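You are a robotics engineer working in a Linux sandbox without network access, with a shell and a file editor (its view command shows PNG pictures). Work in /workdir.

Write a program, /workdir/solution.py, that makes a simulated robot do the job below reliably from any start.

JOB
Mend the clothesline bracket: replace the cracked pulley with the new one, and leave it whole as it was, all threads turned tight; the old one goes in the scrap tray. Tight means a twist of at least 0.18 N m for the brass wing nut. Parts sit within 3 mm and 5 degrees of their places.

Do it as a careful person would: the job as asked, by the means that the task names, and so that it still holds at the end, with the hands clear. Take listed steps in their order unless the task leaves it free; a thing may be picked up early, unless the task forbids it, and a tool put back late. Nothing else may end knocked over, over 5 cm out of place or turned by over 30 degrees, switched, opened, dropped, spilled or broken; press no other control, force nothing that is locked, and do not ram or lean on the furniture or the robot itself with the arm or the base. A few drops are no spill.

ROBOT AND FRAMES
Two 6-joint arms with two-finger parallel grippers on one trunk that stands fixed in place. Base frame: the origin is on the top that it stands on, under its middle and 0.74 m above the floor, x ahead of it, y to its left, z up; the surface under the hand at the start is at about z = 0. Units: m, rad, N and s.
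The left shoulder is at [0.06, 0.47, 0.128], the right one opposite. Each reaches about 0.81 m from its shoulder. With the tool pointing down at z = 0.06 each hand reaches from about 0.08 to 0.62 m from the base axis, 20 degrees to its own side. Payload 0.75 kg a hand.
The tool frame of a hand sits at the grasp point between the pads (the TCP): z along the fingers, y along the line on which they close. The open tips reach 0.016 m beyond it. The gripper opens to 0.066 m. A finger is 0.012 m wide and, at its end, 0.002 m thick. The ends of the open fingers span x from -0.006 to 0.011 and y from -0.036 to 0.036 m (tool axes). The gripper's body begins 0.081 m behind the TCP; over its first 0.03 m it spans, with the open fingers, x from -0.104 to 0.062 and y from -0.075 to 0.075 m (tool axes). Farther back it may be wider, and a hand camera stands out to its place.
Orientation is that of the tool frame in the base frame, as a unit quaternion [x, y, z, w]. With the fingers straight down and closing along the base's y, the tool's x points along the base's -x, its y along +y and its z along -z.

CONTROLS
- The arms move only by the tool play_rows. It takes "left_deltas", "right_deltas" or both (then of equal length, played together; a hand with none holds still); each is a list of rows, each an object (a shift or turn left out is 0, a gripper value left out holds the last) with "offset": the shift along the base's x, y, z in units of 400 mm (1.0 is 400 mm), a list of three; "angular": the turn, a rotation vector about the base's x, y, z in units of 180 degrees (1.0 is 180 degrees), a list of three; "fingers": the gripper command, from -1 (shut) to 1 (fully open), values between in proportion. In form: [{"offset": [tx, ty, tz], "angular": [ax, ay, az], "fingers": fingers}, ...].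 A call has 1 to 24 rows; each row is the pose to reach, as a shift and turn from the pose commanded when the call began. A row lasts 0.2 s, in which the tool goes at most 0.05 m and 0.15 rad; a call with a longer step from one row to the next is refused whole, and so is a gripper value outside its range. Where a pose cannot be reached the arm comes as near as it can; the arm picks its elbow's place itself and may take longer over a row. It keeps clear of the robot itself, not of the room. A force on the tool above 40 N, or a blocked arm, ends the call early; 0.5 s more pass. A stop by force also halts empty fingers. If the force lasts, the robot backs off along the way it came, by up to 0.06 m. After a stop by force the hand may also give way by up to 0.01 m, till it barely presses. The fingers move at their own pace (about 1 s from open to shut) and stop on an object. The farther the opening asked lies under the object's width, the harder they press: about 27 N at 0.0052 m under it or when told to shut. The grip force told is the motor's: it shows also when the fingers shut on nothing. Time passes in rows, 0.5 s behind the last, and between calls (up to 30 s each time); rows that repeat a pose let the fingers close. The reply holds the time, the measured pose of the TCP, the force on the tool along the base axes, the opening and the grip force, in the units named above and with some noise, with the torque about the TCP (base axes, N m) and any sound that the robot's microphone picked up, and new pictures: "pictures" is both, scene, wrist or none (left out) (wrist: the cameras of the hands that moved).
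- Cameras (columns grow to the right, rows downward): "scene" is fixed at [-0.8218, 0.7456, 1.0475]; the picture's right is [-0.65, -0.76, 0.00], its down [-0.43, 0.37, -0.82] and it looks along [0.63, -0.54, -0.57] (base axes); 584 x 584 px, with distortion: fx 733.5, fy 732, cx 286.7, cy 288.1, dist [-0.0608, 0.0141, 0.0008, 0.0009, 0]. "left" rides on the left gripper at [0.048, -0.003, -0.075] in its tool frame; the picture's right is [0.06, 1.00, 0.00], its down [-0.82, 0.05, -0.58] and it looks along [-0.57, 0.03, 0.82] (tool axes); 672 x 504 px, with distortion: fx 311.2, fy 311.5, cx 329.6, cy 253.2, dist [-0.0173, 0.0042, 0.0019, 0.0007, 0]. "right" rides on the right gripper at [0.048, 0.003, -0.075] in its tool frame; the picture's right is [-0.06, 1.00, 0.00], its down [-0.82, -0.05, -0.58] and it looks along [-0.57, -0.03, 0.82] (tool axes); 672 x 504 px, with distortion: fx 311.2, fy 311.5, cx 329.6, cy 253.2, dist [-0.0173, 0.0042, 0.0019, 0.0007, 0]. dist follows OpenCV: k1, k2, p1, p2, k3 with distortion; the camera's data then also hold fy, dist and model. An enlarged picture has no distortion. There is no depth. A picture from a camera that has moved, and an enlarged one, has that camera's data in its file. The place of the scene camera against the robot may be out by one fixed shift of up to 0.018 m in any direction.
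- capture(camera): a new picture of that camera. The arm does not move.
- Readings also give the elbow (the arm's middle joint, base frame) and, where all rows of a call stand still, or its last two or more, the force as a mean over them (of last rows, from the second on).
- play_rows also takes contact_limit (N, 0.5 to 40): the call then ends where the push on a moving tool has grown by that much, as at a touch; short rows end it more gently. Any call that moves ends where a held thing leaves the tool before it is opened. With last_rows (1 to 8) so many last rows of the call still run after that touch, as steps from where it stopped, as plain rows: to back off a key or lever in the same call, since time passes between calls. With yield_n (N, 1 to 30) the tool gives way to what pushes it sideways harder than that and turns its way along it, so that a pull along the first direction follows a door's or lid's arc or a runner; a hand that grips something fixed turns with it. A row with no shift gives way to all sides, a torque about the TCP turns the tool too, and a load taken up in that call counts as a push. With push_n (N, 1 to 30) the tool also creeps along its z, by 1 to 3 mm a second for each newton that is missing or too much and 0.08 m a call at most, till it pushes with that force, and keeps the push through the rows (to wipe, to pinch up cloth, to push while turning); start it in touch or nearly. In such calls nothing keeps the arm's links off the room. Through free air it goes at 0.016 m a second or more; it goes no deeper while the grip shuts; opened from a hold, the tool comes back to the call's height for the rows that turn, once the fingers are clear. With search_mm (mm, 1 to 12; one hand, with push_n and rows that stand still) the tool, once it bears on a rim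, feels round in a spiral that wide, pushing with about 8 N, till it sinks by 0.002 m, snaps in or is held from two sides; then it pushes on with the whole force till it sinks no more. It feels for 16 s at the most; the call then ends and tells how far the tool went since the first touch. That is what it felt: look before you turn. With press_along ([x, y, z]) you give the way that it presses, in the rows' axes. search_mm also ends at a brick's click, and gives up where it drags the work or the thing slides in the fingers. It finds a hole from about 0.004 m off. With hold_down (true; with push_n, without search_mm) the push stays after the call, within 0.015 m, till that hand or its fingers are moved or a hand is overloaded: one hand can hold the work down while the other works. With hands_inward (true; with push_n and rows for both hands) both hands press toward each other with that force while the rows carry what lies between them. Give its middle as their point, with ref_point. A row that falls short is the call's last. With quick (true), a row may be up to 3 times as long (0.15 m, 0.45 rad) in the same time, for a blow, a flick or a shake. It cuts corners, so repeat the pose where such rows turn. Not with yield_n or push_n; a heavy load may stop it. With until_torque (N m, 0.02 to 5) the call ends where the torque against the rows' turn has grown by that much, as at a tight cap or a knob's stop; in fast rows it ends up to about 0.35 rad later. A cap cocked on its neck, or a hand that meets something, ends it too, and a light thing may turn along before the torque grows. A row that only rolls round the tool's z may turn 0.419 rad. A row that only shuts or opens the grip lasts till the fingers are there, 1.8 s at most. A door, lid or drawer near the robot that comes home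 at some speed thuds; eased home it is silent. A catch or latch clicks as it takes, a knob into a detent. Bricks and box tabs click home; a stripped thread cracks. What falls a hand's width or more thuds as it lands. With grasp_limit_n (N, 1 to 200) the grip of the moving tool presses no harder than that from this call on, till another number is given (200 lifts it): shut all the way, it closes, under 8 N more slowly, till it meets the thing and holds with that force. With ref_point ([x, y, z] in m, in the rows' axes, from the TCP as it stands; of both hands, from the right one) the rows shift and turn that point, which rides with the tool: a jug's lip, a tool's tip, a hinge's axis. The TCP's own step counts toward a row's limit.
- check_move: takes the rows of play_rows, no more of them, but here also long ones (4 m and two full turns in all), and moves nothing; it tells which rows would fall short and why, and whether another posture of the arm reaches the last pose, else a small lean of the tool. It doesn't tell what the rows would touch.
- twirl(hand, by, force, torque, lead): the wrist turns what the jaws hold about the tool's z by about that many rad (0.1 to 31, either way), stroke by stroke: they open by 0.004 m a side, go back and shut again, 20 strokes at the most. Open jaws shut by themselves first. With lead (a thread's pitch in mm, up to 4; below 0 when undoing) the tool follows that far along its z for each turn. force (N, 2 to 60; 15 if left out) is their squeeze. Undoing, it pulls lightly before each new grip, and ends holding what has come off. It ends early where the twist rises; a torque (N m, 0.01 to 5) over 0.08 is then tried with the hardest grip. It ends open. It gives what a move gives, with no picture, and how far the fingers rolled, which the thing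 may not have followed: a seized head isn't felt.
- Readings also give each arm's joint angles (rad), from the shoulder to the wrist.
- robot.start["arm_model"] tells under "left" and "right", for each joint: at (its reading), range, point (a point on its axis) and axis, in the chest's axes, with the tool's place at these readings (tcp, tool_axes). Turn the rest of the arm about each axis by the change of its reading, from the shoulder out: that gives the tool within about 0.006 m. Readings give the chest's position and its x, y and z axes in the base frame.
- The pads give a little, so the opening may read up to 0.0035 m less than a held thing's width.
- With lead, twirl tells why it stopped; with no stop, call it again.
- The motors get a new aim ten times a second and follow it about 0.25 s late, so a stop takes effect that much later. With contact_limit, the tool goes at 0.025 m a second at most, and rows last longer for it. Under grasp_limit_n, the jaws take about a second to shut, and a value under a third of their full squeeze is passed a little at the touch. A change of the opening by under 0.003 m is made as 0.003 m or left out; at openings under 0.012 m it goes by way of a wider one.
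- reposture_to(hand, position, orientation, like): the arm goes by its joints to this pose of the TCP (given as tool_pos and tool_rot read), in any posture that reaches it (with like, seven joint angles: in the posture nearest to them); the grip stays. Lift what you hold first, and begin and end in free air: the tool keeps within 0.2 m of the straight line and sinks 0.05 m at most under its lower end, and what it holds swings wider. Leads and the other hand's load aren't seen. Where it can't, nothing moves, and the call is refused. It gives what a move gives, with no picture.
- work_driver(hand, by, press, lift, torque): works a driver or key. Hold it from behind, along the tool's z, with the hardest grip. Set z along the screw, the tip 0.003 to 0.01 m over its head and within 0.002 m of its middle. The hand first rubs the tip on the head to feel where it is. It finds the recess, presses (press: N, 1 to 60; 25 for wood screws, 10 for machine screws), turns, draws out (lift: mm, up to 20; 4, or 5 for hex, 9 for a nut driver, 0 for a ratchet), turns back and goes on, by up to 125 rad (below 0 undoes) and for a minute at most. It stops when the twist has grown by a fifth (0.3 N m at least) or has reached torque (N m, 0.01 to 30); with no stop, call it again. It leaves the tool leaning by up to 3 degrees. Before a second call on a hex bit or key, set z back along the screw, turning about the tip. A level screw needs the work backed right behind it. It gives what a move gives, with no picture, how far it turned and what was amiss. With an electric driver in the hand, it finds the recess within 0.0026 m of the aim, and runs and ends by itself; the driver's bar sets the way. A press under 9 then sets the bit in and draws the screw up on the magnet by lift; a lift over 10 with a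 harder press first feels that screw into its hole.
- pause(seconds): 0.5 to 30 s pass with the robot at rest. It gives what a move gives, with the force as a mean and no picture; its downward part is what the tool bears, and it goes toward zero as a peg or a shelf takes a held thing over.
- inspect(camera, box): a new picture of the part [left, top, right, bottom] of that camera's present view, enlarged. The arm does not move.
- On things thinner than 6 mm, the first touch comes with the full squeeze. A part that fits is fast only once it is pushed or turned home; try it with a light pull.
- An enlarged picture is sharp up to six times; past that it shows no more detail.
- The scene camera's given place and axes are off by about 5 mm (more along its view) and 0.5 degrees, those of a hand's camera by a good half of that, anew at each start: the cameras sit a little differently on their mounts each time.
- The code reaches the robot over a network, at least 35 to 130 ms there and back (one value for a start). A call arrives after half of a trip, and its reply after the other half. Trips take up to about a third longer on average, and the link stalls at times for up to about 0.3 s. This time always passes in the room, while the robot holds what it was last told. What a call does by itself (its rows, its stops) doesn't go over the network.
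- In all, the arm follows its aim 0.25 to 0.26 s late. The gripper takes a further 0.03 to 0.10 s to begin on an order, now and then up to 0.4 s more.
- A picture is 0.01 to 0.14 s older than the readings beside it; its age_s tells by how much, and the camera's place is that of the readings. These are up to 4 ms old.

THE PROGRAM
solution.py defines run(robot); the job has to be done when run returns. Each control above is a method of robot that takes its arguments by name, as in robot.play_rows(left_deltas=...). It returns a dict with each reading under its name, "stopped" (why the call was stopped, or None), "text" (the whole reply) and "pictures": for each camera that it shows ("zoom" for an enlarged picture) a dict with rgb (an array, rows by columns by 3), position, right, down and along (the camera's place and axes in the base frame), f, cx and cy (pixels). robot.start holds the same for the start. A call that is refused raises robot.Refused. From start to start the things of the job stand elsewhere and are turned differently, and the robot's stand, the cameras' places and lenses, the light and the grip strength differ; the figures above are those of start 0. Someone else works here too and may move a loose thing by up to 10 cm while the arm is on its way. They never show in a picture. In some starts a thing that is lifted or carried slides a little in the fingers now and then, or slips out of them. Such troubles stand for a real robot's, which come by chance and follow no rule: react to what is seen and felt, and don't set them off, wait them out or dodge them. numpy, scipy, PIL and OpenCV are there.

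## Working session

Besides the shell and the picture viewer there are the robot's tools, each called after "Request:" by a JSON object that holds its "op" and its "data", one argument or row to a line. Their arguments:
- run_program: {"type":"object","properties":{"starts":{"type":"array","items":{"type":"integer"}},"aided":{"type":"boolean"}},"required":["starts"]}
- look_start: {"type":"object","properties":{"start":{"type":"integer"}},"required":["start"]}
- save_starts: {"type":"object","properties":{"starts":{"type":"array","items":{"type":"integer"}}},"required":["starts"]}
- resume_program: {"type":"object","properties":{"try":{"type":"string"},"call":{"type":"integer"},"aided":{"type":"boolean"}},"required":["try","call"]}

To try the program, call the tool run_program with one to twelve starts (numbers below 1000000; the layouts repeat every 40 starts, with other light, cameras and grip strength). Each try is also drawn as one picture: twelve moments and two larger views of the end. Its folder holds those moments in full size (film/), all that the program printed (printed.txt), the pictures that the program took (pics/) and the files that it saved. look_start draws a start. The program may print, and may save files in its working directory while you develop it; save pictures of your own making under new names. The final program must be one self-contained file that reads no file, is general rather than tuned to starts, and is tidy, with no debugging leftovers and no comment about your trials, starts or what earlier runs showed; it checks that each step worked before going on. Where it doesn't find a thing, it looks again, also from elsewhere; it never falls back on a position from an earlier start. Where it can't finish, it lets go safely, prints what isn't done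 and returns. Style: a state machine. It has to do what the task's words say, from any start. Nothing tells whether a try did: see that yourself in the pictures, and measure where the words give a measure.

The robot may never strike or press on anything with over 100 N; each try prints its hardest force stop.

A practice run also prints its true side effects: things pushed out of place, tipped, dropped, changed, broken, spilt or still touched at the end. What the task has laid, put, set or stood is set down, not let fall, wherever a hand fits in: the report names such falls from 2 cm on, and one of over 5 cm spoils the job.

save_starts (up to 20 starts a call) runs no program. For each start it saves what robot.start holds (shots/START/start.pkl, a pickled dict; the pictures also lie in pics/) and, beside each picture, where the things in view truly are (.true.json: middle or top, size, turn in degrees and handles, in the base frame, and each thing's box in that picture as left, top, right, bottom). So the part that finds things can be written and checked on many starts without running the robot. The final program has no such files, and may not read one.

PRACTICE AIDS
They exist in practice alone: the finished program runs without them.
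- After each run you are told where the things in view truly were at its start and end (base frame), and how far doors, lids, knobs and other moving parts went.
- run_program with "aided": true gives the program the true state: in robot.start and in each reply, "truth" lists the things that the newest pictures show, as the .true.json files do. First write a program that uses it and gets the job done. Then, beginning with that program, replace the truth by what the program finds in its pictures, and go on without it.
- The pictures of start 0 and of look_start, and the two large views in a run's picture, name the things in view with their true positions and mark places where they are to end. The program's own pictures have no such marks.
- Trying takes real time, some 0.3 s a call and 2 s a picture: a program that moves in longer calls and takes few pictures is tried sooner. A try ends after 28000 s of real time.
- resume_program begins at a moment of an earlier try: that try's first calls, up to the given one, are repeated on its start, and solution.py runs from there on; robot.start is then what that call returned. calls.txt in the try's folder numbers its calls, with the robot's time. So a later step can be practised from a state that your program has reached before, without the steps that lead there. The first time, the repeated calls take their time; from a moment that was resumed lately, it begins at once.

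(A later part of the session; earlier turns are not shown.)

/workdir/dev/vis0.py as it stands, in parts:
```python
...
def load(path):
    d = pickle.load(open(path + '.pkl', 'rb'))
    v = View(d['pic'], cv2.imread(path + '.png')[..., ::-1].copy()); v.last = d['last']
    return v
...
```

```bash
cd /workdir/dev; cat a1.py rec.py mont.py last.sh; cat e15.py
```

```text
def fix(M, dp=(-0.0005, 0.0065, 0.001), dr=(0.6, -2.3, -0.3)):
    return moved(M, -np.r_[dp, np.radians(dr)])
class Arm1(Arm):
    watch = ('nut',)
    def cmd(s): return s.fk(s.aim)[0]
    def shift(s, d, **k): s.line(moved(s.cmd(), np.r_[d, 0, 0, 0]), **k)
    def roll(s, by, dz=0, **k):
        n = int(np.ceil(abs(by) / 0.4)); q1 = s.ik(moved(s.cmd(), np.r_[0, 0, dz, 0, 0, 0]), s.aim); q1[5] += by * np.sign(s.fk(s.aim)[1][3:, 5] @ s.cmd()[:3, 2])
        s.play([s.aim + (q1 - s.aim) * i / n for i in range(1, n + 1)], **k)
    def fine(s, target, tol=0.001, tries=4):
        s.shake(s.aim, AMP)
        for i in range(tries):
            e = gap(target, s.pose)
            if np.linalg.norm(e[:3]) < tol: break
            s.shake(s.ik(moved(s.cmd(), e * (1 if i == 0 else .7)), s.aim), AMP)
        s.show('fine %d' % i, target)
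    def show(s, tag, target=None):
        l = s.last; h = s.side
        extra = [x for x in l['text'].split('\n') if not x.startswith(('left_', 'right_', 'chest', 'time', 'truth', 'stops so')) and 'joints allow' not in x]
        dbg(tag, 't', l['time'], 'p', s.pose[:3, 3], '' if target is None else (gap(s.pose, target)[:3] * 1e3).round(1), 'j7 %.3f' % s.q[5], 'F', l[h + '_force'], 'T', l[h + '_torque'], 'w', l[h + '_width'], 'g', l[h + '_grip_force'], [x[:250] for x in extra] or '')
    def grip(s, w, **k): s.play([s.aim] * 2, width=w, **k); s.show('grip')
    def snap(s, name, box=None, cam=None):
        r = s.robot.capture(camera=cam or s.side) if box is None else s.robot.inspect(camera=cam or s.side, box=box)
        p = list(r['pictures'].values())[0]
        if name:
            cv2.imwrite(f'{name}.png', p['rgb'][..., ::-1])
            _pk.dump({'pic': {k: v for k, v in p.items() if k != 'rgb'}, 'truth': r.get('truth'), 'last': {k: v for k, v in s.last.items() if k != 'pictures'}}, open(f'{name}.pkl', 'wb'))
        T = [t for t in r.get('truth', []) if 'centre' in t and any(n in t['name'] for n in s.watch)]
        dbg('  snap', name, [(t['name'][:12], t['centre'], t['yaw'], t['tilt']) for t in T]); return T
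    def seek(s, push, mm, n=2, **k):
        s.play([s.aim] * n, push_n=push, search_mm=mm, **k); s.show('seek'); s.aim = s.q.copy()


# ---- development recorder (not part of the final program) ----
import pickle as _pk
_LOG = open('dbg.txt', 'w')
np.set_printoptions(precision=4, suppress=True, linewidth=220)
def dbg(*a):
    print(*a, file=_LOG, flush=True)
class Recorder:
    def __init__(s, robot):
        s._r = robot; s.start = robot.start; s.Refused = robot.Refused; s.log = []; s.n = 0
    def __getattr__(s, name):
        f = getattr(s._r, name)
        def call(**k):
            r = f(**k); s.n += 1
            d = {a: b for a, b in r.items() if a != 'pictures'}
            d['pictures'] = {c: {a: b for a, b in p.items() if a != 'rgb'} for c, p in r.get('pictures', {}).items()}
            s.log.append((s.n, name, k, d))
            return r
        return call
    def save(s):
        _pk.dump({'log': s.log, 'start': {a: b for a, b in s.start.items() if a != 'pictures'}}, open('log.pkl', 'wb'))
import sys, cv2, numpy as np
# usage: mont.py out cols scale files...
out, cols, sc = sys.argv[1], int(sys.argv[2]), float(sys.argv[3])
ims = []
for f in sys.argv[4:]:
    im = cv2.imread(f)
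    if im is None: continue
    k = min(672 / im.shape[1], 504 / im.shape[0]) * sc
    im = cv2.resize(im, None, fx=k, fy=k, interpolation=cv2.INTER_AREA)
    c = np.zeros((int(504 * sc) + 1, int(672 * sc) + 1, 3), np.uint8); c[:im.shape[0], :im.shape[1]] = im[:c.shape[0], :c.shape[1]]
    cv2.putText(c, '/'.join(f.split('/')[-2:])[-34:], (3, c.shape[0] - 5), 0, 0.45, (0, 255, 255), 1)
    ims.append(c)
while len(ims) % cols: ims.append(np.zeros_like(ims[0]))
cv2.imwrite(out, np.vstack([np.hstack(ims[i:i + cols]) for i in range(0, len(ims), cols)]))
ls -d /workdir/runs/*_start$1 | tail -1
def run(robot):
    robot = Recorder(robot); A = {1: Arm1(robot, 'left'), -1: Arm1(robot, 'right')}; Y = np.pi / 2
    for s, a in A.items(): a.watch = (); a.line(down([0.25, s * 0.40, 0.30]), step=.045)
    for s, a in A.items():
        a.take(robot.pause(seconds=.5)); a.snap(f'{a.side}_p')
        for i, (x, y, yaw, lean) in enumerate(((0.34, .2, 0, 0), (0.27, .17, 0, 0), (0.19, .17, 0, 0), (0.11, .17, 0, 0), (0.06, .2, -s * Y, 0), (0.06, .2, -s * 2 * Y * .98, 0), (0.03, .2, -s * 2 * Y * .98, -.3))):
            a.line(down([x, s * y, 0.30], yaw) @ frame(turn([0, lean, 0]), [0, 0, 0]), step=.045); a.show('s'); a.snap(f'{a.side}_{i}')
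        a.line(down([0.15, s * 0.25, 0.30], -s * Y), step=.045); a.line(down([0.25, s * 0.40, 0.30]), step=.045)
    T = [t for t in robot.start['truth'] if 'nut' in t['name'] and 'centre' in t]
    if T and abs(T[0]['centre'][0] - 0.295) < .002:
        a = A[-1]; c = np.array(min(T, key=lambda t: t['centre'][1])['centre'])
        a.line(down(c + [-.08, 0, .1])); a.line(down(c + [-.06, 0, .03]) @ frame(turn([0, -.8, 0]), [0, 0, 0])); a.snap('nside'); a.snap('nsidez', [250, 40, 430, 260])
    robot.save()
```

```bash
cd /workdir/dev; cat vis0.py fing.py br0.py r1.py
```

```text
import numpy as np, cv2, pickle, glob
from scipy.spatial.transform import Rotation as Rot
from scipy.optimize import least_squares
from scipy.ndimage import map_coordinates
np.set_printoptions(precision=4, suppress=True, linewidth=200)
def rv(v): return cv2.Rodrigues(np.asarray(v, float))[0]
def lg(R): return Rot.from_matrix(R).as_rotvec()
def T(R, t):
    M = np.eye(4); M[:3, :3] = R; M[:3, 3] = t; return M
def inv(M): return T(M[:3, :3].T, -M[:3, :3].T @ M[:3, 3])
def ap(M, P): return np.asarray(P) @ M[:3, :3].T + M[:3, 3]
def ortho(R):
    u, _, v = np.linalg.svd(R); return u @ v
class View:
    def __init__(s, pic, rgb=None):
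        s.rgb = pic['rgb'] if rgb is None else rgb
        s.f = np.array([pic['f'], pic.get('fy', pic['f'])]); s.c = np.array([pic['cx'], pic['cy']])
        s.dist = np.array(pic.get('dist', np.zeros(5)), float)
        s.pose = T(ortho(np.array([pic['right'], pic['down'], pic['along']], float).T), pic['position'])
    def px(s, P):
        z = np.maximum(P[..., 2:3], 1e-3); q = P[..., :2] / z
        x, y = q[..., 0], q[..., 1]; r2 = np.minimum(x * x + y * y, 4); k1, k2, p1, p2, k3 = s.dist
        k = 1 + k1 * r2 + k2 * r2 ** 2 + k3 * r2 ** 3
        return np.stack([x * k + 2 * p1 * x * y + p2 * (r2 + 2 * x * x), y * k + p1 * (r2 + 2 * y * y) + 2 * p2 * x * y], -1) * s.f + s.c
def load(path):
    d = pickle.load(open(path + '.pkl', 'rb'))
    v = View(d['pic'], cv2.imread(path + '.png')[..., ::-1].copy()); v.last = d['last']
    return v
def toolpose(l, h): return T(Rot.from_quat(l[h + '_tool_rot']).as_matrix(), l[h + '_tool_pos'])
def find_edges(field, p, n, rng, step=0.5):
    "strongest rise of field along n"
    d = np.arange(-rng - step, rng + step * 1.5, step)
    q = p[:, None] + n[:, None] * d[None, :, None]
    v = cv2.remap(field, q[..., 0].astype(np.float32), q[..., 1].astype(np.float32), cv2.INTER_LINEAR, borderMode=cv2.BORDER_REPLICATE)
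    g = (v[:, 2:] - v[:, :-2]) / (2 * step); d = d[1:-1]
    i = np.clip(g.argmax(1), 1, len(d) - 2); k = np.arange(len(p))
    a, b, c = g[k, i - 1], g[k, i], g[k, i + 1]
    return d[i] + step * np.clip((a - c) / (2 * (a - 2 * b + c) - 1e-9), -1, 1), b
from vis0 import *
def finger_pts(g, w):
    a, b, t, sx, ux, uy, sy, w0 = g; w = w + w0
    P = []; Q = []; sg = []
    for s in (-1, 1):
        for (p, q, n, o) in (((a, 0, .016), (-b, 0, .016), 10, 1), ((-b, 0, .016), (-b - sx * .045, sy * .045, -.029), 24, 1), ((a + ux * .02, t + uy * .02, -.004), (a, t, .016), 20, 1)):
            p = np.array(p) + [0, w / 2, 0]; q = np.array(q) + [0, w / 2, 0]
            p[1] *= s; q[1] *= s
            k = np.linspace(0.15, 0.85, n)[:, None] if n == 10 else np.linspace(0.06, 0.94, n)[:, None]
            P.append(p + (q - p) * k); Q.append(np.tile((q - p) / np.linalg.norm(q - p), (n, 1)) * s)
    return np.vstack(P), np.vstack(Q)
def proj(v, M, g, w):
    P, Q = finger_pts(g, w); Mi = inv(M)
    p = v.px(ap(Mi, P)); t = v.px(ap(Mi, P + 1e-4 * Q)) - p; t /= np.linalg.norm(t, axis=1)[:, None]
    return p, np.stack([-t[:, 1], t[:, 0]], 1)
def mount(M0, x): return T(rv(x[3:]) @ M0[:3, :3], M0[:3, 3] + x[:3])
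sets = []
for st in (0, 3, 30, 6):
    for h in ('left', 'right'):
        vs = [load(f'../runs/004_start{st}/{n}') for n in (f'f_{h}_66', f'f_{h}_40', f'f_{h}_14', f'fz_{h}_66', f'fz_{h}_14')]
        for v in vs:
            v.w = v.last[h + '_width']; v.field = cv2.GaussianBlur(np.minimum(v.rgb.max(2).astype(np.float32), 255), (0, 0), 0.8)
        M0 = inv(toolpose(vs[0].last, h)) @ vs[0].pose
        sets.append((st, h, vs, M0))
g = np.array([0.006, 0.004, 0.0016, 0.0, 0.22, 0.42, 0.045, 0]); X = np.zeros((len(sets), 6))
for k, (st, h, vs, M0) in enumerate(sets):
    best = -1e9
    for dx in np.arange(-.008, .0081, .001):
        for dy in np.arange(-.008, .0081, .001):
            sc = 0
            for v in vs[:3]:
                p, n = proj(v, mount(M0, np.r_[dx, dy, 0, 0, 0, 0]), g, v.w)
                f = lambda q: map_coordinates(v.field, q[:, ::-1].T, order=1)
                sc += np.clip(f(p + 3 * n) - f(p - 3 * n), -60, 60).sum()
            if sc > best: best = sc; X[k, :2] = dx, dy
for rng in (14, 10, 6, 3, 2, 2):
    obs = []
    for k, (st, h, vs, M0) in enumerate(sets):
        for v in vs:
            p, n = proj(v, mount(M0, X[k]), g, v.w); z = v.f[0] / 311
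            d, s = find_edges(v.field, p, n, rng * z)
            ok = (s > 6) & (p > 5).all(1) & (p[:, 0] < 660) & (p[:, 1] < 495)
            obs.append((k, v, p + d[:, None] * n, n, ok, z))
    def res(x):
        g = x[:8]; X = x[8:].reshape(-1, 6); r = []
        for k, v, q, n, ok, z in obs:
            p, _ = proj(v, mount(sets[k][3], X[k]), g, v.w)
            r.append((((p - q) * n).sum(1) / z)[ok] / 0.3)
        r.append((X / [.002, .002, .002, .005, .005, .005]).ravel())
        return np.concatenate(r)
    o = least_squares(res, np.r_[g, X.ravel()], loss='soft_l1', x_scale=np.r_[.001, .001, .001, .05, .05, .05, .05, .001, np.tile([.001] * 3 + [.01] * 3, len(sets))], max_nfev=10)
    g = o.x[:8]; X = o.x[8:].reshape(-1, 6); print(rng, g * [1e3, 1e3, 1e3, 1, 1, 1, 1, 1e3], np.median(abs(o.fun)) * 0.3)
for (st, h, vs, M0), x in zip(sets, X): print(st, h, (M0[:3, 3] * 1e3).round(1), (x[:3] * 1e3).round(2), np.degrees(x[3:]).round(2), (mount(M0, x)[:3, 3] * 1e3).round(1))
pickle.dump({(st, h): mount(M0, x) for (st, h, vs, M0), x in zip(sets, X)}, open('mounts.pkl', 'wb'))
ims = []
for k, v, q, n, ok, z in (obs[0], obs[3], obs[4], obs[7]):
    im = v.rgb[:504, :672, ::-1].copy(); p, _ = proj(v, mount(sets[k][3], X[k]), g, v.w)
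    for a, b in zip(p, n): cv2.line(im, tuple(a.round().astype(int)), tuple((a + 3 * b).round().astype(int)), (0, 255, 0))
    cv2.imwrite(f'../pics/t{len(ims)}.png', im); ims.append(0)
from vis0 import *
import json
def circle(c, r, n):
    a = np.linspace(0, 2 * np.pi, n, endpoint=False); e = np.stack([np.cos(a), np.sin(a), 0 * a], 1)
    return np.array(c) + r * e, e
def hit_box(P, eye, lo, hi):
    d = eye - P; d = np.where(abs(d) < 1e-9, 1e-9, d)
    a, b = (np.array(lo) - P) / d, (np.array(hi) - P) / d
    t0, t1 = np.minimum(a, b).max(1), np.maximum(a, b).min(1)
    return (t0 < t1) & (t1 > 0.01)
def pulley_outline(c, eye, R=0.028, hh=0.009):
    P, e = circle(c, R, 90)
    near = ((eye - P) * e).sum(1)
    P[:, 2] += np.where(near > 0, -hh, hh)
    ok = (abs(near) > 0.0) 
    return P[ok], e[ok]
def contours(eye, g=None):
    out = []
    for y in (-0.09, 0.09):
        P, e = pulley_outline([0, y, 0.068], eye)
        ok = ~hit_box(P, eye, [-.014, -.114, .077], [.014, .114, .089]) & ~hit_box(P, eye, [-.008, y - .019, .088], [.008, y + .019, .11])
        out.append(('green', P[ok], e[ok]))
    for s in (-1, 1):
        y = np.linspace(-.105, .105, 60); P = np.stack([0 * y + s * .012, y, 0 * y + .088], 1)
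        ok = (abs(abs(y) - .09) > .024)
        out.append(('gray', P[ok], np.tile([s, 0, 0.], (ok.sum(), 1))))
    P, e = circle([0, 0, .088], 0.0036, 16); out.append(('hole', P, e))
    return out
def fields(v):
    im = cv2.GaussianBlur(v.rgb.astype(np.float32), (0, 0), 0.8); r, g, b = im[..., 0], im[..., 1], im[..., 2]
    v.fields = {'green': r - g, 'gray': -b, 'hole': b}
    v.dark = cv2.dilate((im.max(2) < 50).astype(np.uint8), np.ones((5, 5), np.uint8))
    v.green = ((g - r) / (g + r + 20) > 0.15)
def normals(v, M, P, e):
    p = v.px(ap(M, P)); t = v.px(ap(M, P + 1e-4 * np.cross([0, 0, 1], e))) - p
    n = np.stack([t[:, 1], -t[:, 0]], 1); n /= np.linalg.norm(n, axis=1)[:, None]
    n *= np.sign(((v.px(ap(M, P + 1e-4 * e)) - p) * n).sum(1))[:, None]
    return p, n
def measure(v, M, rng, kinds):
    eye = inv(M)[:3, 3]; O = []
    for kind, P, e in contours(eye):
        if kind not in kinds or not len(P): continue
        p, n = normals(v, M, P, e); d, s = find_edges(v.fields[kind], p, n, rng)
        q = p + d[:, None] * n; h, w = v.dark.shape
        ok = (s > 4) & (q > 3).all(1) & (q[:, 0] < w - 4) & (q[:, 1] < h - 4) & (ap(M, P)[:, 2] > 0.02)
        qi = np.clip((q + 2 * n).round().astype(int), 0, [w - 1, h - 1])
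        if kind != 'hole': ok &= v.dark[qi[:, 1], qi[:, 0]] == 0
        O.append((P[ok], q[ok], n[ok], np.full(ok.sum(), kind, object)))
    return [np.concatenate(x) for x in zip(*O)]
def fit(v, M0, sig):
    x = np.zeros(6); mk = lambda x: T(rv(x[3:]), x[:3]) @ M0
    best = -1
    eye = inv(M0)[:3, 3]; cs = [c for c in contours(eye) if c[0] == 'green']; P = np.vstack([c[1] for c in cs]); e = np.vstack([c[2] for c in cs])
    G = cv2.GaussianBlur(v.green.astype(np.float32), (0, 0), 3)
    for a in np.arange(-.13, .131, .012):
        for b in np.arange(-.13, .131, .012):
            M = mk(np.r_[0, 0, 0, a, b, 0]); f = lambda Q: cv2.remap(G, *v.px(ap(M, Q)).T[:, None].astype(np.float32), 1).sum()
            sc = f(P - .003 * e) - f(P + .003 * e)
            if sc > best: best = sc; x = np.r_[0, 0, 0, a, b, 0]
    for rng, kinds in ((20, ['green']), (14, ['green']), (8, ['green']), (4, ['green']), (3, ['green', 'gray', 'hole']), (2, ['green', 'gray', 'hole'])):
        P, q, n, k = measure(v, mk(x), rng, kinds)
        if len(P) < 20: return None
        def res(x): return np.r_[((v.px(ap(mk(x), P)) - q) * n).sum(1) / max(0.3, rng / 8), x / sig]
        o = least_squares(res, x, loss='cauchy', x_scale=sig, max_nfev=8); x = o.x
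    r = ((v.px(ap(mk(x), P)) - q) * n).sum(1)
    return mk(x), r, k, q, np.linalg.inv(o.jac.T @ o.jac)
if __name__ == '__main__':
    mounts = pickle.load(open('mounts.pkl', 'rb')); out = []
    for st in (0, 3, 30, 6):
        c = [t for t in json.load(open(f'../shots/{st}/pics/000_scene.true.json'))['things'] if t['name'] == 'keeper bar'][0]['centre']
        B = T(np.eye(3), [c[0], c[1], 0])
        for f in sorted(glob.glob(f'../runs/004_start{st}/[bs]_*.png')):
            h = f.split('/')[-1].split('_')[1]; v = load(f[:-4]); fields(v)
            read = toolpose(v.last, h); M0 = inv(read @ mounts[st, h]) @ B
            o = fit(v, M0, np.array([.01, .01, .01, .06, .06, .06]))
            if o is None: print(f, 'fail'); continue
            M, r, k, q, C = o; true = B @ inv(M) @ inv(mounts[st, h])
            sd = np.sqrt(np.diag(C))
            out.append(dict(st=st, h=h, f=f, read=read, true=true, M=M, C=C, last=v.last, n=len(r), med=np.median(abs(r))))
            if st == 0: print(f[-15:-4], read[:3, 3].round(3), 'dp', ((true - read)[:3, 3] * 1e3).round(1), 'dr', np.degrees(lg(true[:3, :3] @ read[:3, :3].T)).round(1), len(r), [round(float(np.median(r[k == x])), 2) for x in ('green', 'gray', 'hole') if (k == x).any()], np.median(abs(r)).round(2), np.degrees(sd[3:]).max().round(2))
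            im = v.rgb[..., ::-1].copy()
            for a, b in zip(q, r): cv2.circle(im, tuple(a.round().astype(int)), 1, (255, 0, 0) if abs(b) < 0.8 else (0, 0, 255), -1)
            cv2.imwrite(f[:-4].replace('/b_', '/ob_').replace('/s_', '/os_') + '.jpg', im)
    pickle.dump(out, open('poses.pkl', 'wb'))
from vis0 import *
def rect(v, O, ex, ey, xr, yr, s=2.0, step=20):
    X, Y = np.meshgrid(np.arange(xr[0], xr[1], 1 / s), np.arange(yr[1], yr[0], -1 / s))
    P = np.array(O) + X[..., None] * 1e-3 * np.array(ex) + Y[..., None] * 1e-3 * np.array(ey)
    p = v.px(ap(inv(v.pose), P)).astype(np.float32); im = cv2.remap(v.rgb[..., ::-1], p[..., 0], p[..., 1], cv2.INTER_CUBIC)
    im = (255 * (im / 255.) ** 0.6).astype(np.uint8); o = im.copy()
    for x in range(-600, 600, step):
        u = int((x - xr[0]) * s); cv2.line(o, (u, 0), (u, 2000), (255, 80, 0), 1); w = int((yr[1] - x) * s); cv2.line(o, (0, w), (2000, w), (255, 80, 0), 1)
    im = cv2.addWeighted(im, .7, o, .3, 0)
    for x in range(-600, 600, 2 * step):
        cv2.putText(im, str(x), (int((x - xr[0]) * s), 12), 0, .4, (0, 0, 255)); cv2.putText(im, str(x), (0, int((yr[1] - x) * s)), 0, .4, (0, 0, 255))
    return im
if __name__ == '__main__':
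    mounts = pickle.load(open('mounts.pkl', 'rb')); ims = []
    for n in ('h0', 'h1'):
        v = load('../runs/018_start0/' + n); R = toolpose(v.last, 'right')
        ims.append(rect(v, R[:3, 3], [-1, 0, 0], [0, 0, 1], (-140, 140), (-60, 240)))
    v = load('../runs/018_start0/pole'); ims.append(rect(v, [0, 0, 0], [-1, 0, 0], [0, 0, 1], (-140, 240), (-20, 280)))
    cv2.imwrite('../pics/v.png', np.hstack(ims))
```

```bash
cd /workdir; R=runs/019_start0; python3 dev/mont.py pics/v.png 4 0.6 $R/left_p.png $R/left_[0-6].png $R/right_p.png $R/right_[0-6].png; cat shots/0/pics/000_scene.true.json | head -c 3000; ls start0/pics
```

```text
{"time_s": 0.0, "things": [{"name": "pulley", "centre": [0.195, -0.015, 0.068], "size": [0.056, 0.056, 0.018], "yaw": -90.0, "tilt": 0, "foot_top_z": [0.059, 0.077], "box": [234, 316, 260, 336]}, {"name": "pulley", "centre": [0.234, -0.332, 0.009], "size": [0.056, 0.056, 0.018], "yaw": -114.0, "tilt": 0, "foot_top_z": [0.0, 0.018], "box": [339, 281, 349, 296]}, {"name": "pulley", "centre": [0.195, -0.195, 0.068], "size": [0.056, 0.056, 0.018], "yaw": -90.0, "tilt": 0, "foot_top_z": [0.059, 0.077], "box": [298, 286, 320, 306]}, {"name": "keeper bar", "centre": [0.195, -0.105, 0.083], "size": [0.224, 0.024, 0.01], "yaw": -90.0, "tilt": 0, "foot_top_z": [0.078, 0.088], "box": [235, 283, 319, 328]}, {"name": "brass wing nut", "centre": [0.195, -0.015, 0.099], "size": [0.036, 0.014, 0.021], "yaw": -90.0, "tilt": 0, "foot_top_z": [0.088, 0.109], "box": [239, 307, 253, 320]}, {"name": "brass wing nut", "centre": [0.195, -0.195, 0.099], "size": [0.036, 0.014, 0.021], "yaw": -90.0, "tilt": 0, "foot_top_z": [0.088, 0.109], "box": [303, 278, 315, 290]}, {"name": "cracked pulley", "centre": [0.195, -0.105, 0.068], "size": [0.056, 0.056, 0.018], "yaw":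 -90.0, "tilt": 0, "foot_top_z": [0.059, 0.077], "box": [267, 300, 291, 321]}, {"name": "scrap tray", "top": [0.23, 0.195, 0.004], "size": [0.108, 0.098], "yaw": -86.0}, {"name": "leaflet", "centre": [0.492, -0.034, 0.133], "size": [0.42, 0.193, 0.265], "yaw": -73.0, "tilt": 0, "foot_top_z": [0.0, 0.265], "box": [89, 156, 259, 346]}, {"name": "scrap tray", "centre": [0.23, 0.195, 0.014], "size": [0.12, 0.11, 0.028], "yaw": -86.0, "tilt": 0, "foot_top_z": [0.0, 0.028], "box": [121, 349, 195, 405]}]}000_left.json
000_left.png
000_right.json
000_right.png
000_scene.json
000_scene.png
```

View /workdir/pics/v.png

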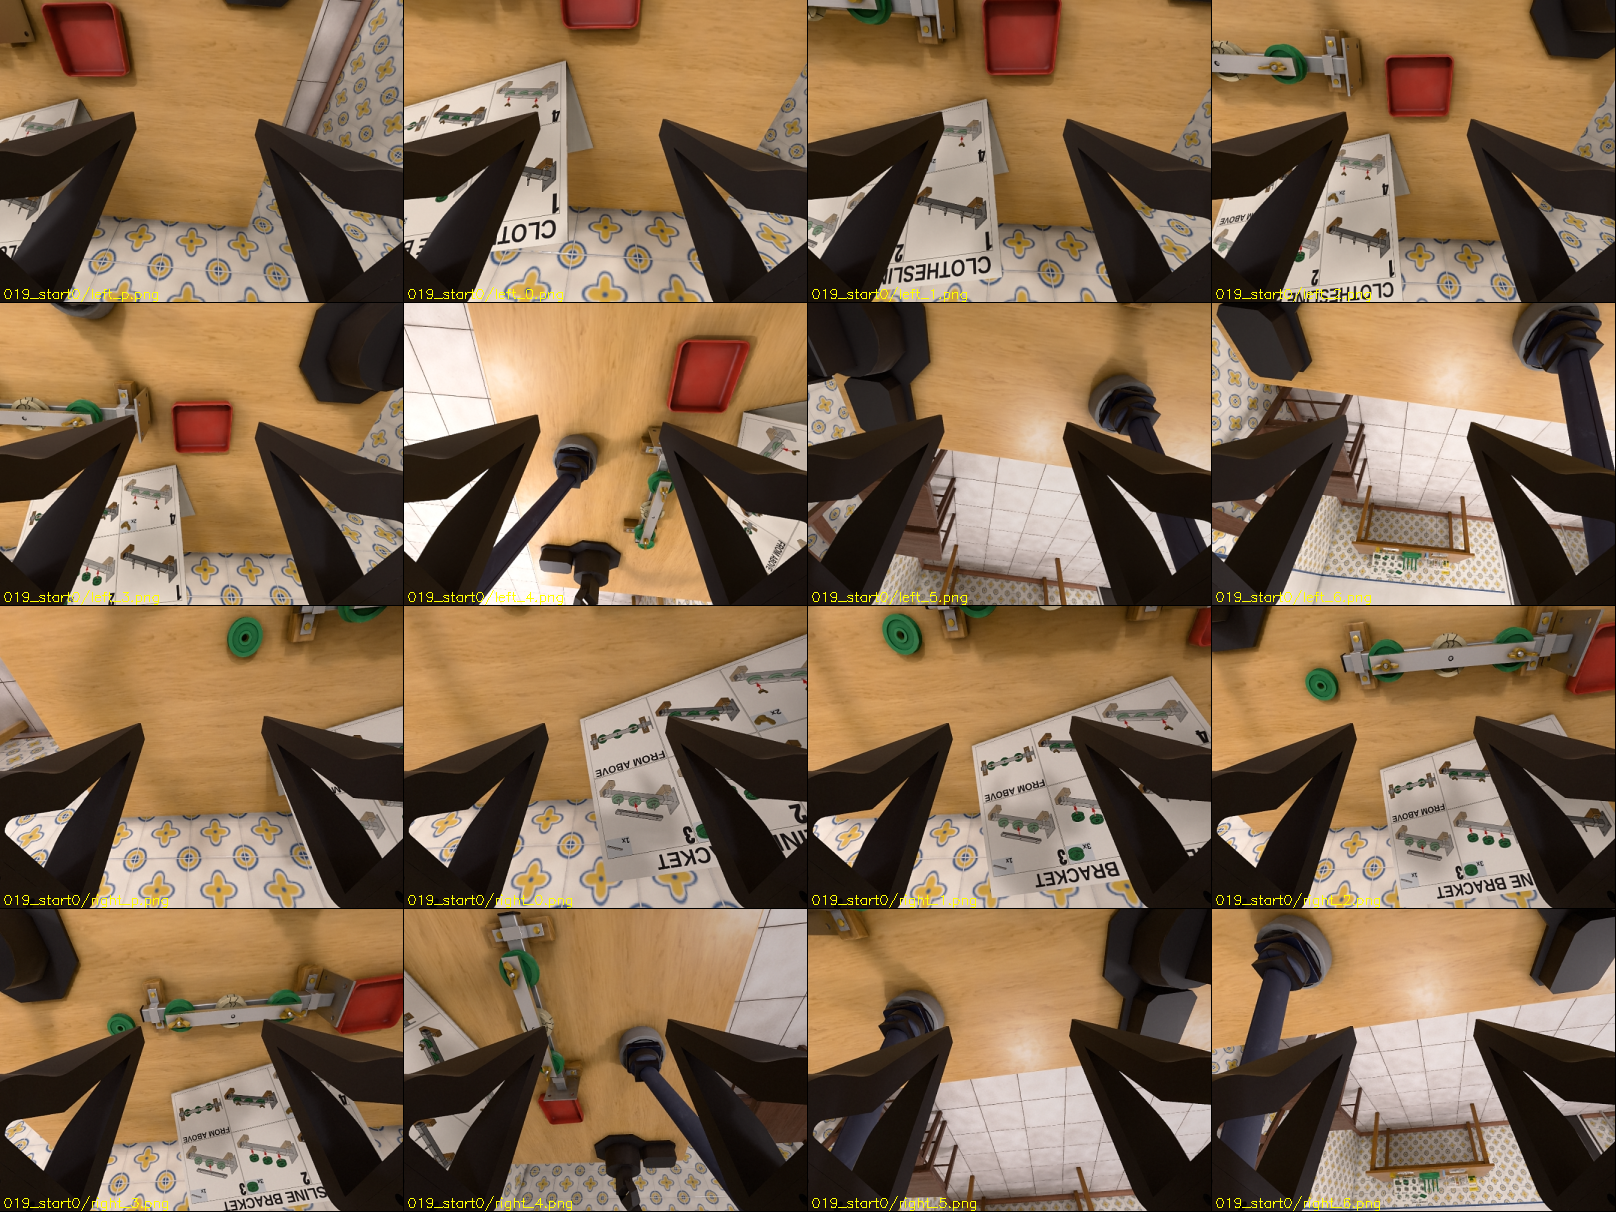

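```bash
cd /workdir; F=""; for s in 13 25 23 22; do R=runs/019_start$s; F="$F $R/left_2.png $R/left_3.png $R/right_2.png $R/right_3.png"; done; python3 dev/mont.py pics/v.png 4 0.6 $F; python3 dev/mont.py pics/v2.png 2 1 runs/019_start3[03]/nside*.png; python3 - <<'E'
import json
for s in range(40):
    T=json.load(open(f'/workdir/shots/{s}/pics/000_scene.true.json'))['things']
    g=lambda n:[t for t in T if t['name']==n and 'centre' in t]
    b=g('keeper bar'); p=[t for t in g('pulley') if t['centre'][2]<.02]; tr=g('scrap tray'); l=g('leaflet')
    print(s, b[0]['centre'][:2] if b else None, b[0]['yaw'] if b else None,'new',p[0]['centre'][:2] if p else None,'tray',(tr[0]['centre'][:2],tr[0]['yaw']) if tr else None,'leaf',(l[0]['centre'][:2],l[0]['yaw']) if l else None)
E
```

```text
0 [0.195, -0.105] -90.0 new [0.234, -0.332] tray ([0.23, 0.195], -86.0) leaf ([0.492, -0.034], -73.0)
1 [0.195, -0.105] -90.0 new [0.233, -0.379] tray ([0.23, 0.195], -86.0) leaf ([0.453, -0.192], -96.0)
2 [0.195, -0.105] -90.0 new [0.179, -0.377] tray ([0.23, 0.195], -86.0) leaf ([0.419, -0.163], -83.0)
3 [0.155, 0.055] 90.0 new [0.235, 0.372] tray ([0.12, -0.245], 94.0) leaf None
4 [0.105, 0.055] 90.0 new [0.22, 0.351] tray ([0.07, -0.245], 94.0) leaf None
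5 [0.195, -0.105] -90.0 new [0.312, -0.244] tray ([0.23, 0.195], -86.0) leaf ([0.487, 0.026], -85.0)
6 [0.195, -0.105] -90.0 new [0.128, -0.328] tray ([0.23, 0.195], -86.0) leaf ([0.563, -0.062], -97.0)
7 [0.195, -0.105] -90.0 new [0.171, -0.364] tray ([0.23, 0.195], -86.0) leaf ([0.52, -0.047], -106.0)
8 [0.195, -0.105] -90.0 new [0.068, -0.257] tray ([0.23, 0.195], -86.0) leaf ([0.432, -0.155], -69.0)
9 [0.195, -0.105] -90.0 new [0.099, -0.153] tray ([0.23, 0.195], -86.0) leaf ([0.491, -0.16], -71.0)
10 [0.195, -0.105] -90.0 new [0.272, -0.18] tray ([0.23, 0.195], -86.0) leaf ([0.463, -0.092], -82.0)
11 [0.195, -0.105] -90.0 new [0.153, -0.347] tray ([0.23, 0.195], -86.0) leaf ([0.44, -0.229], -81.0)
12 [0.295, -0.105] -90.0 new [0.263, -0.407] tray ([0.33, 0.195], -86.0) leaf ([0.593, -0.068], -82.0)
13 [0.155, 0.105] 90.0 new [0.01, 0.338] tray ([0.173, 0.037], -14.0) leaf None
14 [0.195, -0.105] -90.0 new [0.293, -0.192] tray ([0.23, 0.195], -86.0) leaf ([0.493, -0.128], -75.0)
15 [0.205, 0.105] 90.0 new [0.16, 0.034] tray ([0.17, -0.195], 94.0) leaf None
16 [0.195, -0.105] -90.0 new [0.247, -0.374] tray ([0.23, 0.195], -86.0) leaf ([0.435, -0.107], -87.0)
17 [0.195, -0.105] -90.0 new [0.299, -0.315] tray ([0.23, 0.195], -86.0) leaf ([0.521, -0.034], -110.0)
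18 [0.195, -0.105] -90.0 new [0.018, -0.267] tray ([0.23, 0.195], -86.0) leaf ([0.435, -0.16], -75.0)
19 [0.195, -0.105] -90.0 new [0.234, -0.436] tray ([0.23, 0.195], -86.0) leaf ([0.55, -0.033], -81.0)
20 [0.295, -0.105] -90.0 new [0.189, -0.351] tray ([0.33, 0.195], -86.0) leaf ([0.584, -0.013], -79.0)
21 [0.195, -0.105] -90.0 new [0.237, -0.096] tray ([0.23, 0.195], -86.0) leaf ([0.532, -0.12], -81.0)
22 [0.155, 0.055] 90.0 new [0.236, 0.277] tray ([0.134, 0.027], 16.0) leaf None
23 [0.195, -0.005] -90.0 new [0.045, -0.121] tray ([0.17, -0.019], 34.0) leaf ([0.435, 0.138], -88.0)
24 [0.295, -0.005] -90.0 new [0.184, -0.207] tray ([0.204, -0.002], 154.0) leaf ([0.538, -0.091], -80.0)
25 [0.145, -0.155] -90.0 new [-0.08, -0.122] tray None leaf ([0.454, -0.245], -103.0)
26 [0.105, 0.055] 90.0 new [0.228, 0.064] tray ([0.07, -0.245], 94.0) leaf None
27 [0.195, -0.105] -90.0 new [0.147, -0.093] tray ([0.23, 0.195], -86.0) leaf ([0.428, 0.033], -94.0)
28 [0.195, -0.105] -90.0 new [0.316, -0.228] tray ([0.23, 0.195], -86.0) leaf ([0.54, -0.093], -78.0)
29 [0.195, -0.105] -90.0 new [0.152, -0.345] tray ([0.23, 0.195], -86.0) leaf ([0.457, -0.045], -102.0)
30 [0.295, -0.005] -90.0 new [0.265, -0.268] tray ([0.324, 0.043], 128.0) leaf ([0.544, -0.02], -94.0)
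31 [0.195, -0.105] -90.0 new [0.297, -0.059] tray ([0.23, 0.195], -86.0) leaf ([0.526, -0.066], -72.0)
32 [0.205, 0.155] 90.0 new [0.013, 0.207] tray None leaf None
33 [0.295, -0.105] -90.0 new [0.214, -0.373] tray ([0.33, 0.195], -86.0) leaf ([0.628, -0.004], -81.0)
34 [0.205, 0.005] 90.0 new [0.223, 0.234] tray ([0.158, 0.002], -154.0) leaf None
35 [0.295, -0.105] -90.0 new [0.188, 0.025] tray ([0.33, 0.195], -86.0) leaf ([0.59, -0.066], -103.0)
36 [0.195, -0.105] -90.0 new [0.145, -0.024] tray ([0.23, 0.195], -86.0) leaf ([0.507, -0.201], -75.0)
37 [0.295, -0.105] -90.0 new [0.11, -0.001] tray ([0.33, 0.195], -86.0) leaf ([0.552, -0.226], -75.0)
38 [0.195, -0.105] -90.0 new [0.045, -0.296] tray ([0.23, 0.195], -86.0) leaf ([0.478, -0.198], -80.0)
39 [0.195, -0.105] -90.0 new [0.052, -0.305] tray ([0.23, 0.195], -86.0) leaf ([0.54, -0.059], -101.0)
```

View /workdir/pics/v.png

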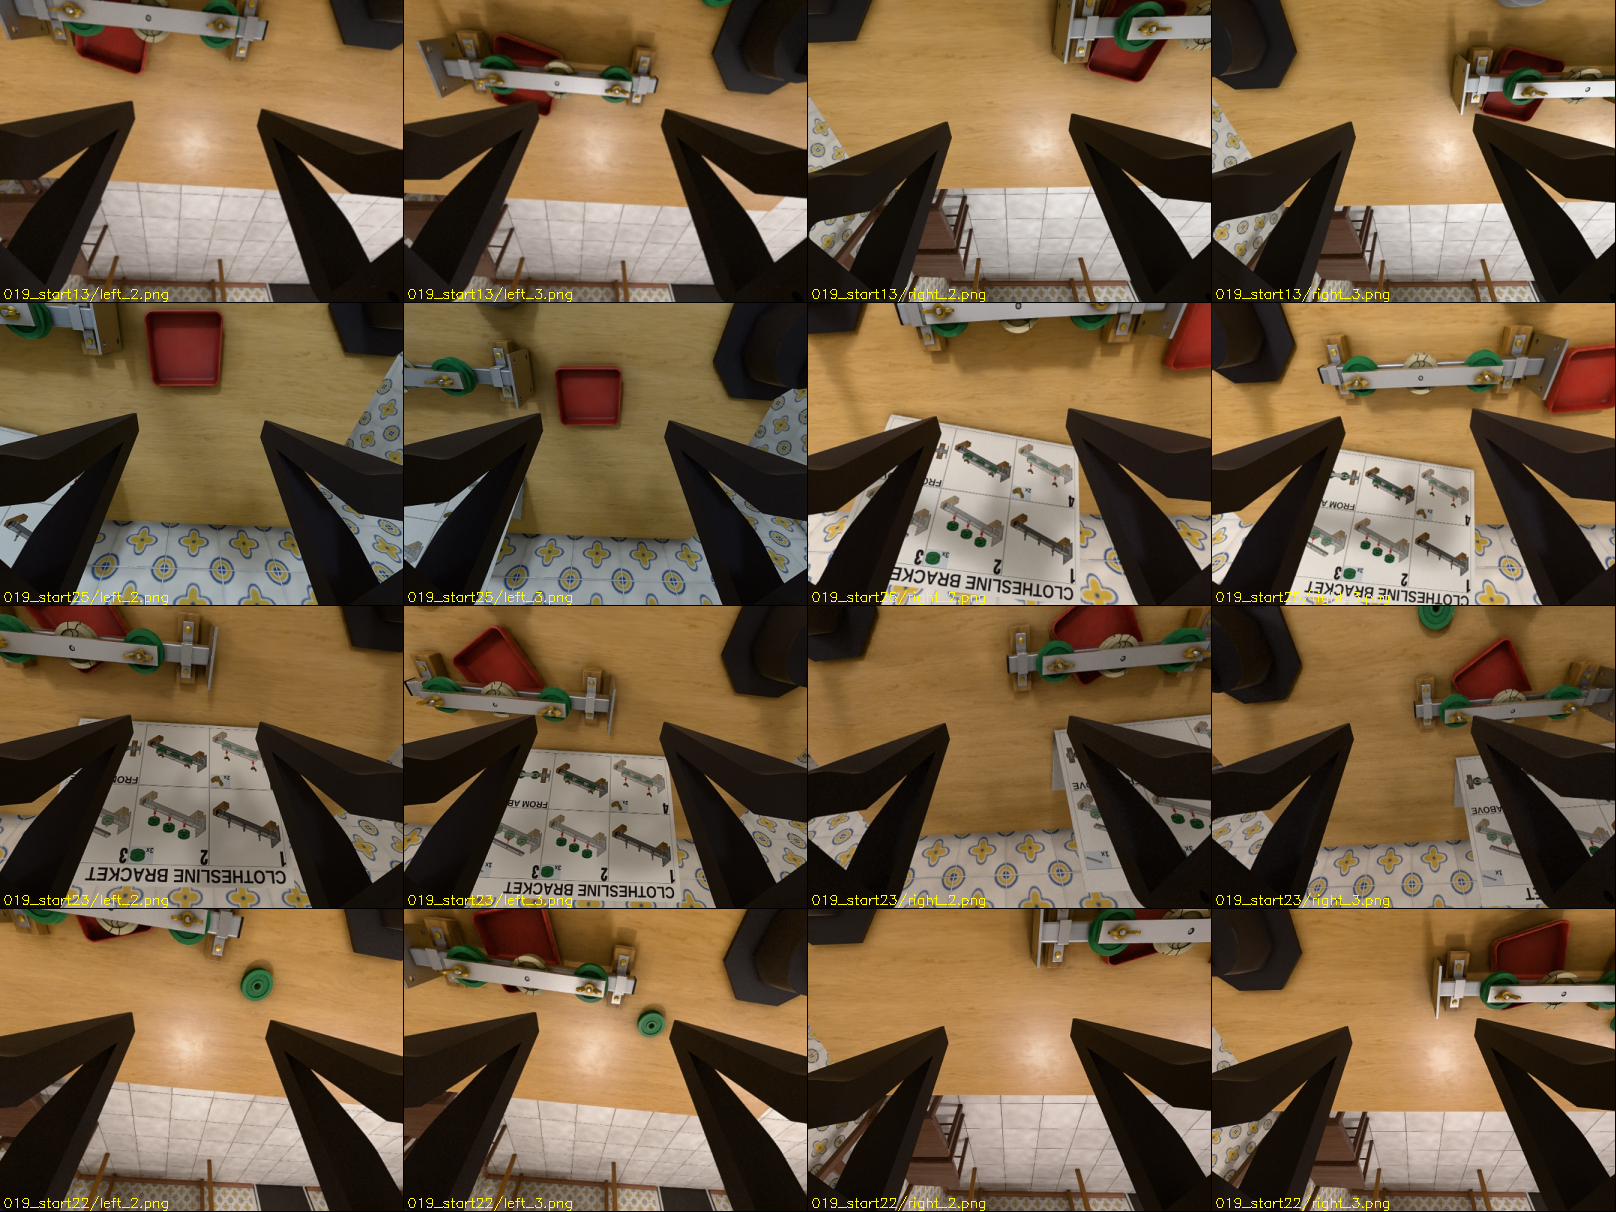

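View /workdir/pics/v2.png

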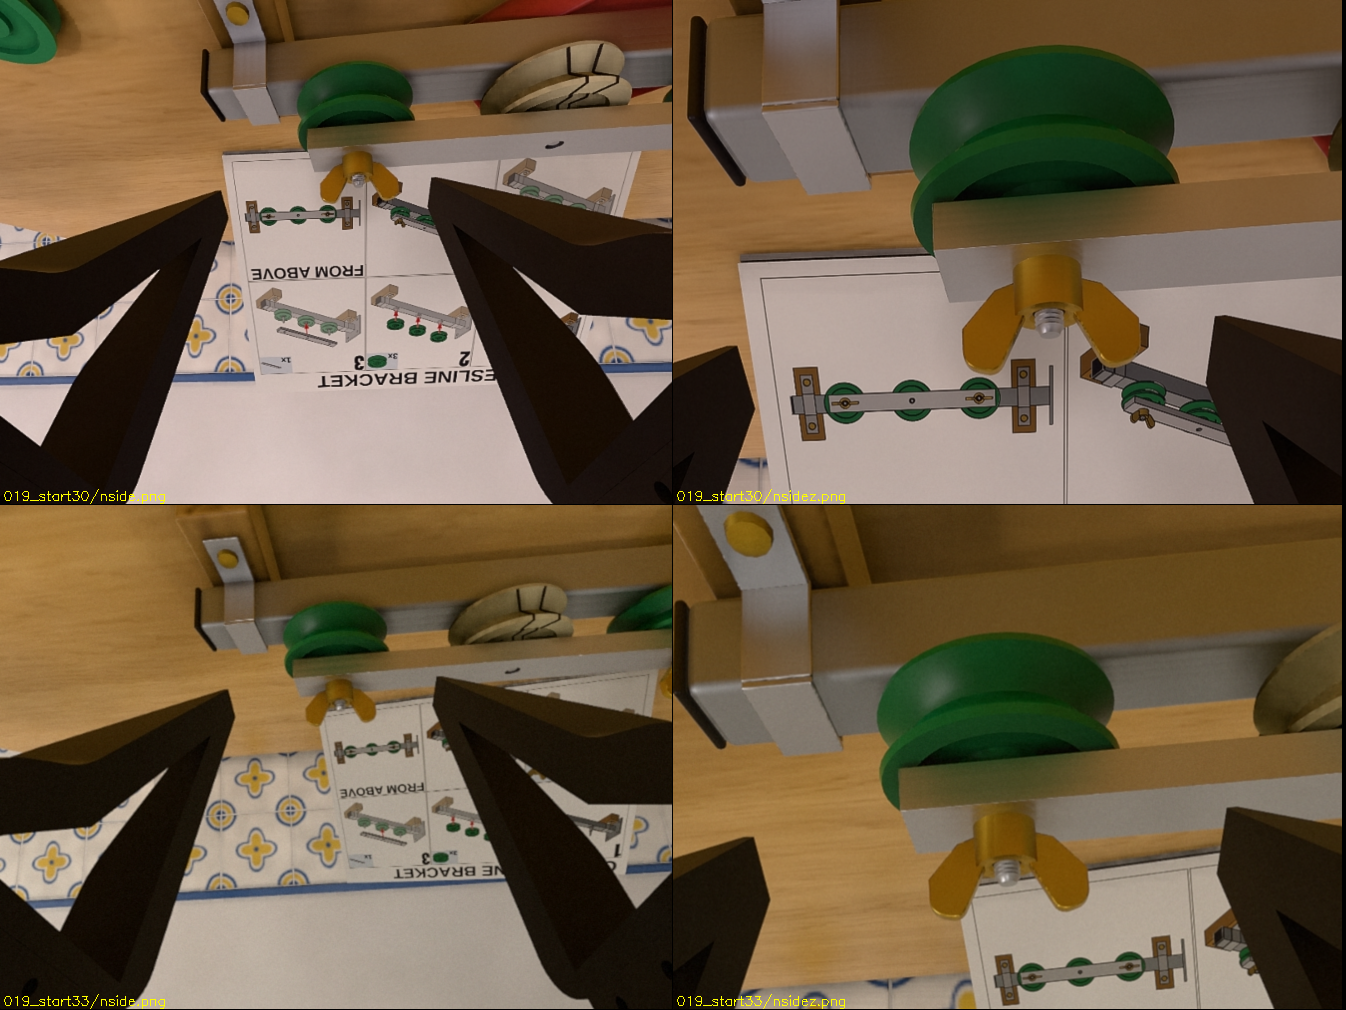

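```bash
cd /workdir/dev; wc -c e*.py | tail -16; for i in 6 9 13; do echo "== $i"; cat e$i.py; done
```

```text
 1055 e1.py
 1558 e10.py
 1749 e11.py
  826 e12.py
  254 e13.py
 1487 e14.py
 1157 e15.py
 1331 e2.py
  520 e3.py
 2014 e4.py
  640 e5.py
  902 e6.py
 1843 e7.py
 1096 e8.py
 1364 e9.py
17796 total
== 6
def run(robot):
    robot = Recorder(robot)
    a = Arm1(robot, 'left'); a.line(down([0.25, 0.4, 0.28]))
    a = Arm1(robot, 'right'); Y = np.pi / 2
    a.line(fix(down([0.195, -0.195, 0.15], Y))); a.grip(0.046)
    a.fine(fix(down([0.195, -0.195, 0.135], Y)))
    roll(a, np.pi); a.show('pre')
    z = 0.1085
    for i in range(16):
        a.fine(fix(down([0.195, -0.195, z], -Y), (-0.0008, 0.0068, 0.001)), tol=0.001, tries=2)
        a.grip(0.0)
        if i == 0:
            for k in range(8): roll(a, -0.02); a.show('break')
            roll(a, -np.pi + 0.16, 0.0005)
        else: roll(a, -np.pi, 0.0005)
        a.show('turned'); z0 = a.pose[2, 3]
        shift(a, [0, 0, 0.012]); a.show('pull'); dz = a.pose[2, 3] - z0
        a.snap(f't{i:02d}', [230, 110, 450, 310])
        if dz > 0.005: break
        shift(a, [0, 0, -0.012]); a.grip(0.046); roll(a, np.pi); z += 0.0005
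    robot.save()
== 9
def run(robot):
    robot = Recorder(robot); a = Arm1(robot, 'right'); Y = np.pi / 2; a.watch = ('bar',)
    T = fix(down([0.195, -0.105, 0.096], Y))
    a.line(moved(T, np.r_[0, 0, .03, 0, 0, 0])); a.fine(moved(T, np.r_[0, 0, .03, 0, 0, 0])); a.shift([0, 0, -.03]); a.fine(T); a.snap('b0')
    a.grip(0); a.snap('b1'); a.shake(a.aim, AMP * .6); a.show('shaken')
    for i in range(8): a.shift([0, 0, .004]); a.show('up'); a.snap('b2_%d' % i if i in (4, 7) else None)
    a.shift([0, 0, .03]); a.snap('b3')
    P = fix(down([0.10, -0.2, 0.16], Y)); a.line(P); a.shift([0, 0, -.12]); a.show('low'); a.snap('b4')
    for i in range(10):
        a.shift([0, 0, -.003]); a.show('down')
        if a.force[2] > 9: break
    a.snap(None); a.grip(0.066); a.shift([0, 0, .14]); a.snap('b5'); a.watch = ('crack',)
    T = fix(down([0.195, -0.105, 0.16], Y)); a.line(T); a.snap('c0'); a.snap('c1', [240, 60, 440, 210])
    a.shift([0, 0, -.06]); a.fine(fix(down([0.195, -0.105, 0.10], Y))); a.snap('c2'); a.shift([0, 0, -.024]); a.show('at'); a.snap('c3'); a.grip(0); a.snap('c4')
    for i in range(8): a.shift([0, 0, .004]); a.show('up'); a.snap('c5_%d' % i if i in (4, 7) else None)
    a.shift([0, 0, .03]); a.snap('c6'); a.snap('c7', [240, 60, 440, 210]); a.shift([0, 0.03, 0]);  a.snap('c8'); a.snap('c9', [240, 30, 440, 180]); a.shift([0, -0.03, 0])
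    robot.save()
== 13
def run(robot):
    robot = Recorder(robot); a = Arm1(robot, 'right'); Y = np.pi / 2
    for k in range(30):
        a.roll(0.06); a.show('t'); a.snap(None); a.take(robot.pause(seconds=2)); dbg('      mean', a.torque, a.q[5] - a.aim[5])
    robot.save()
```

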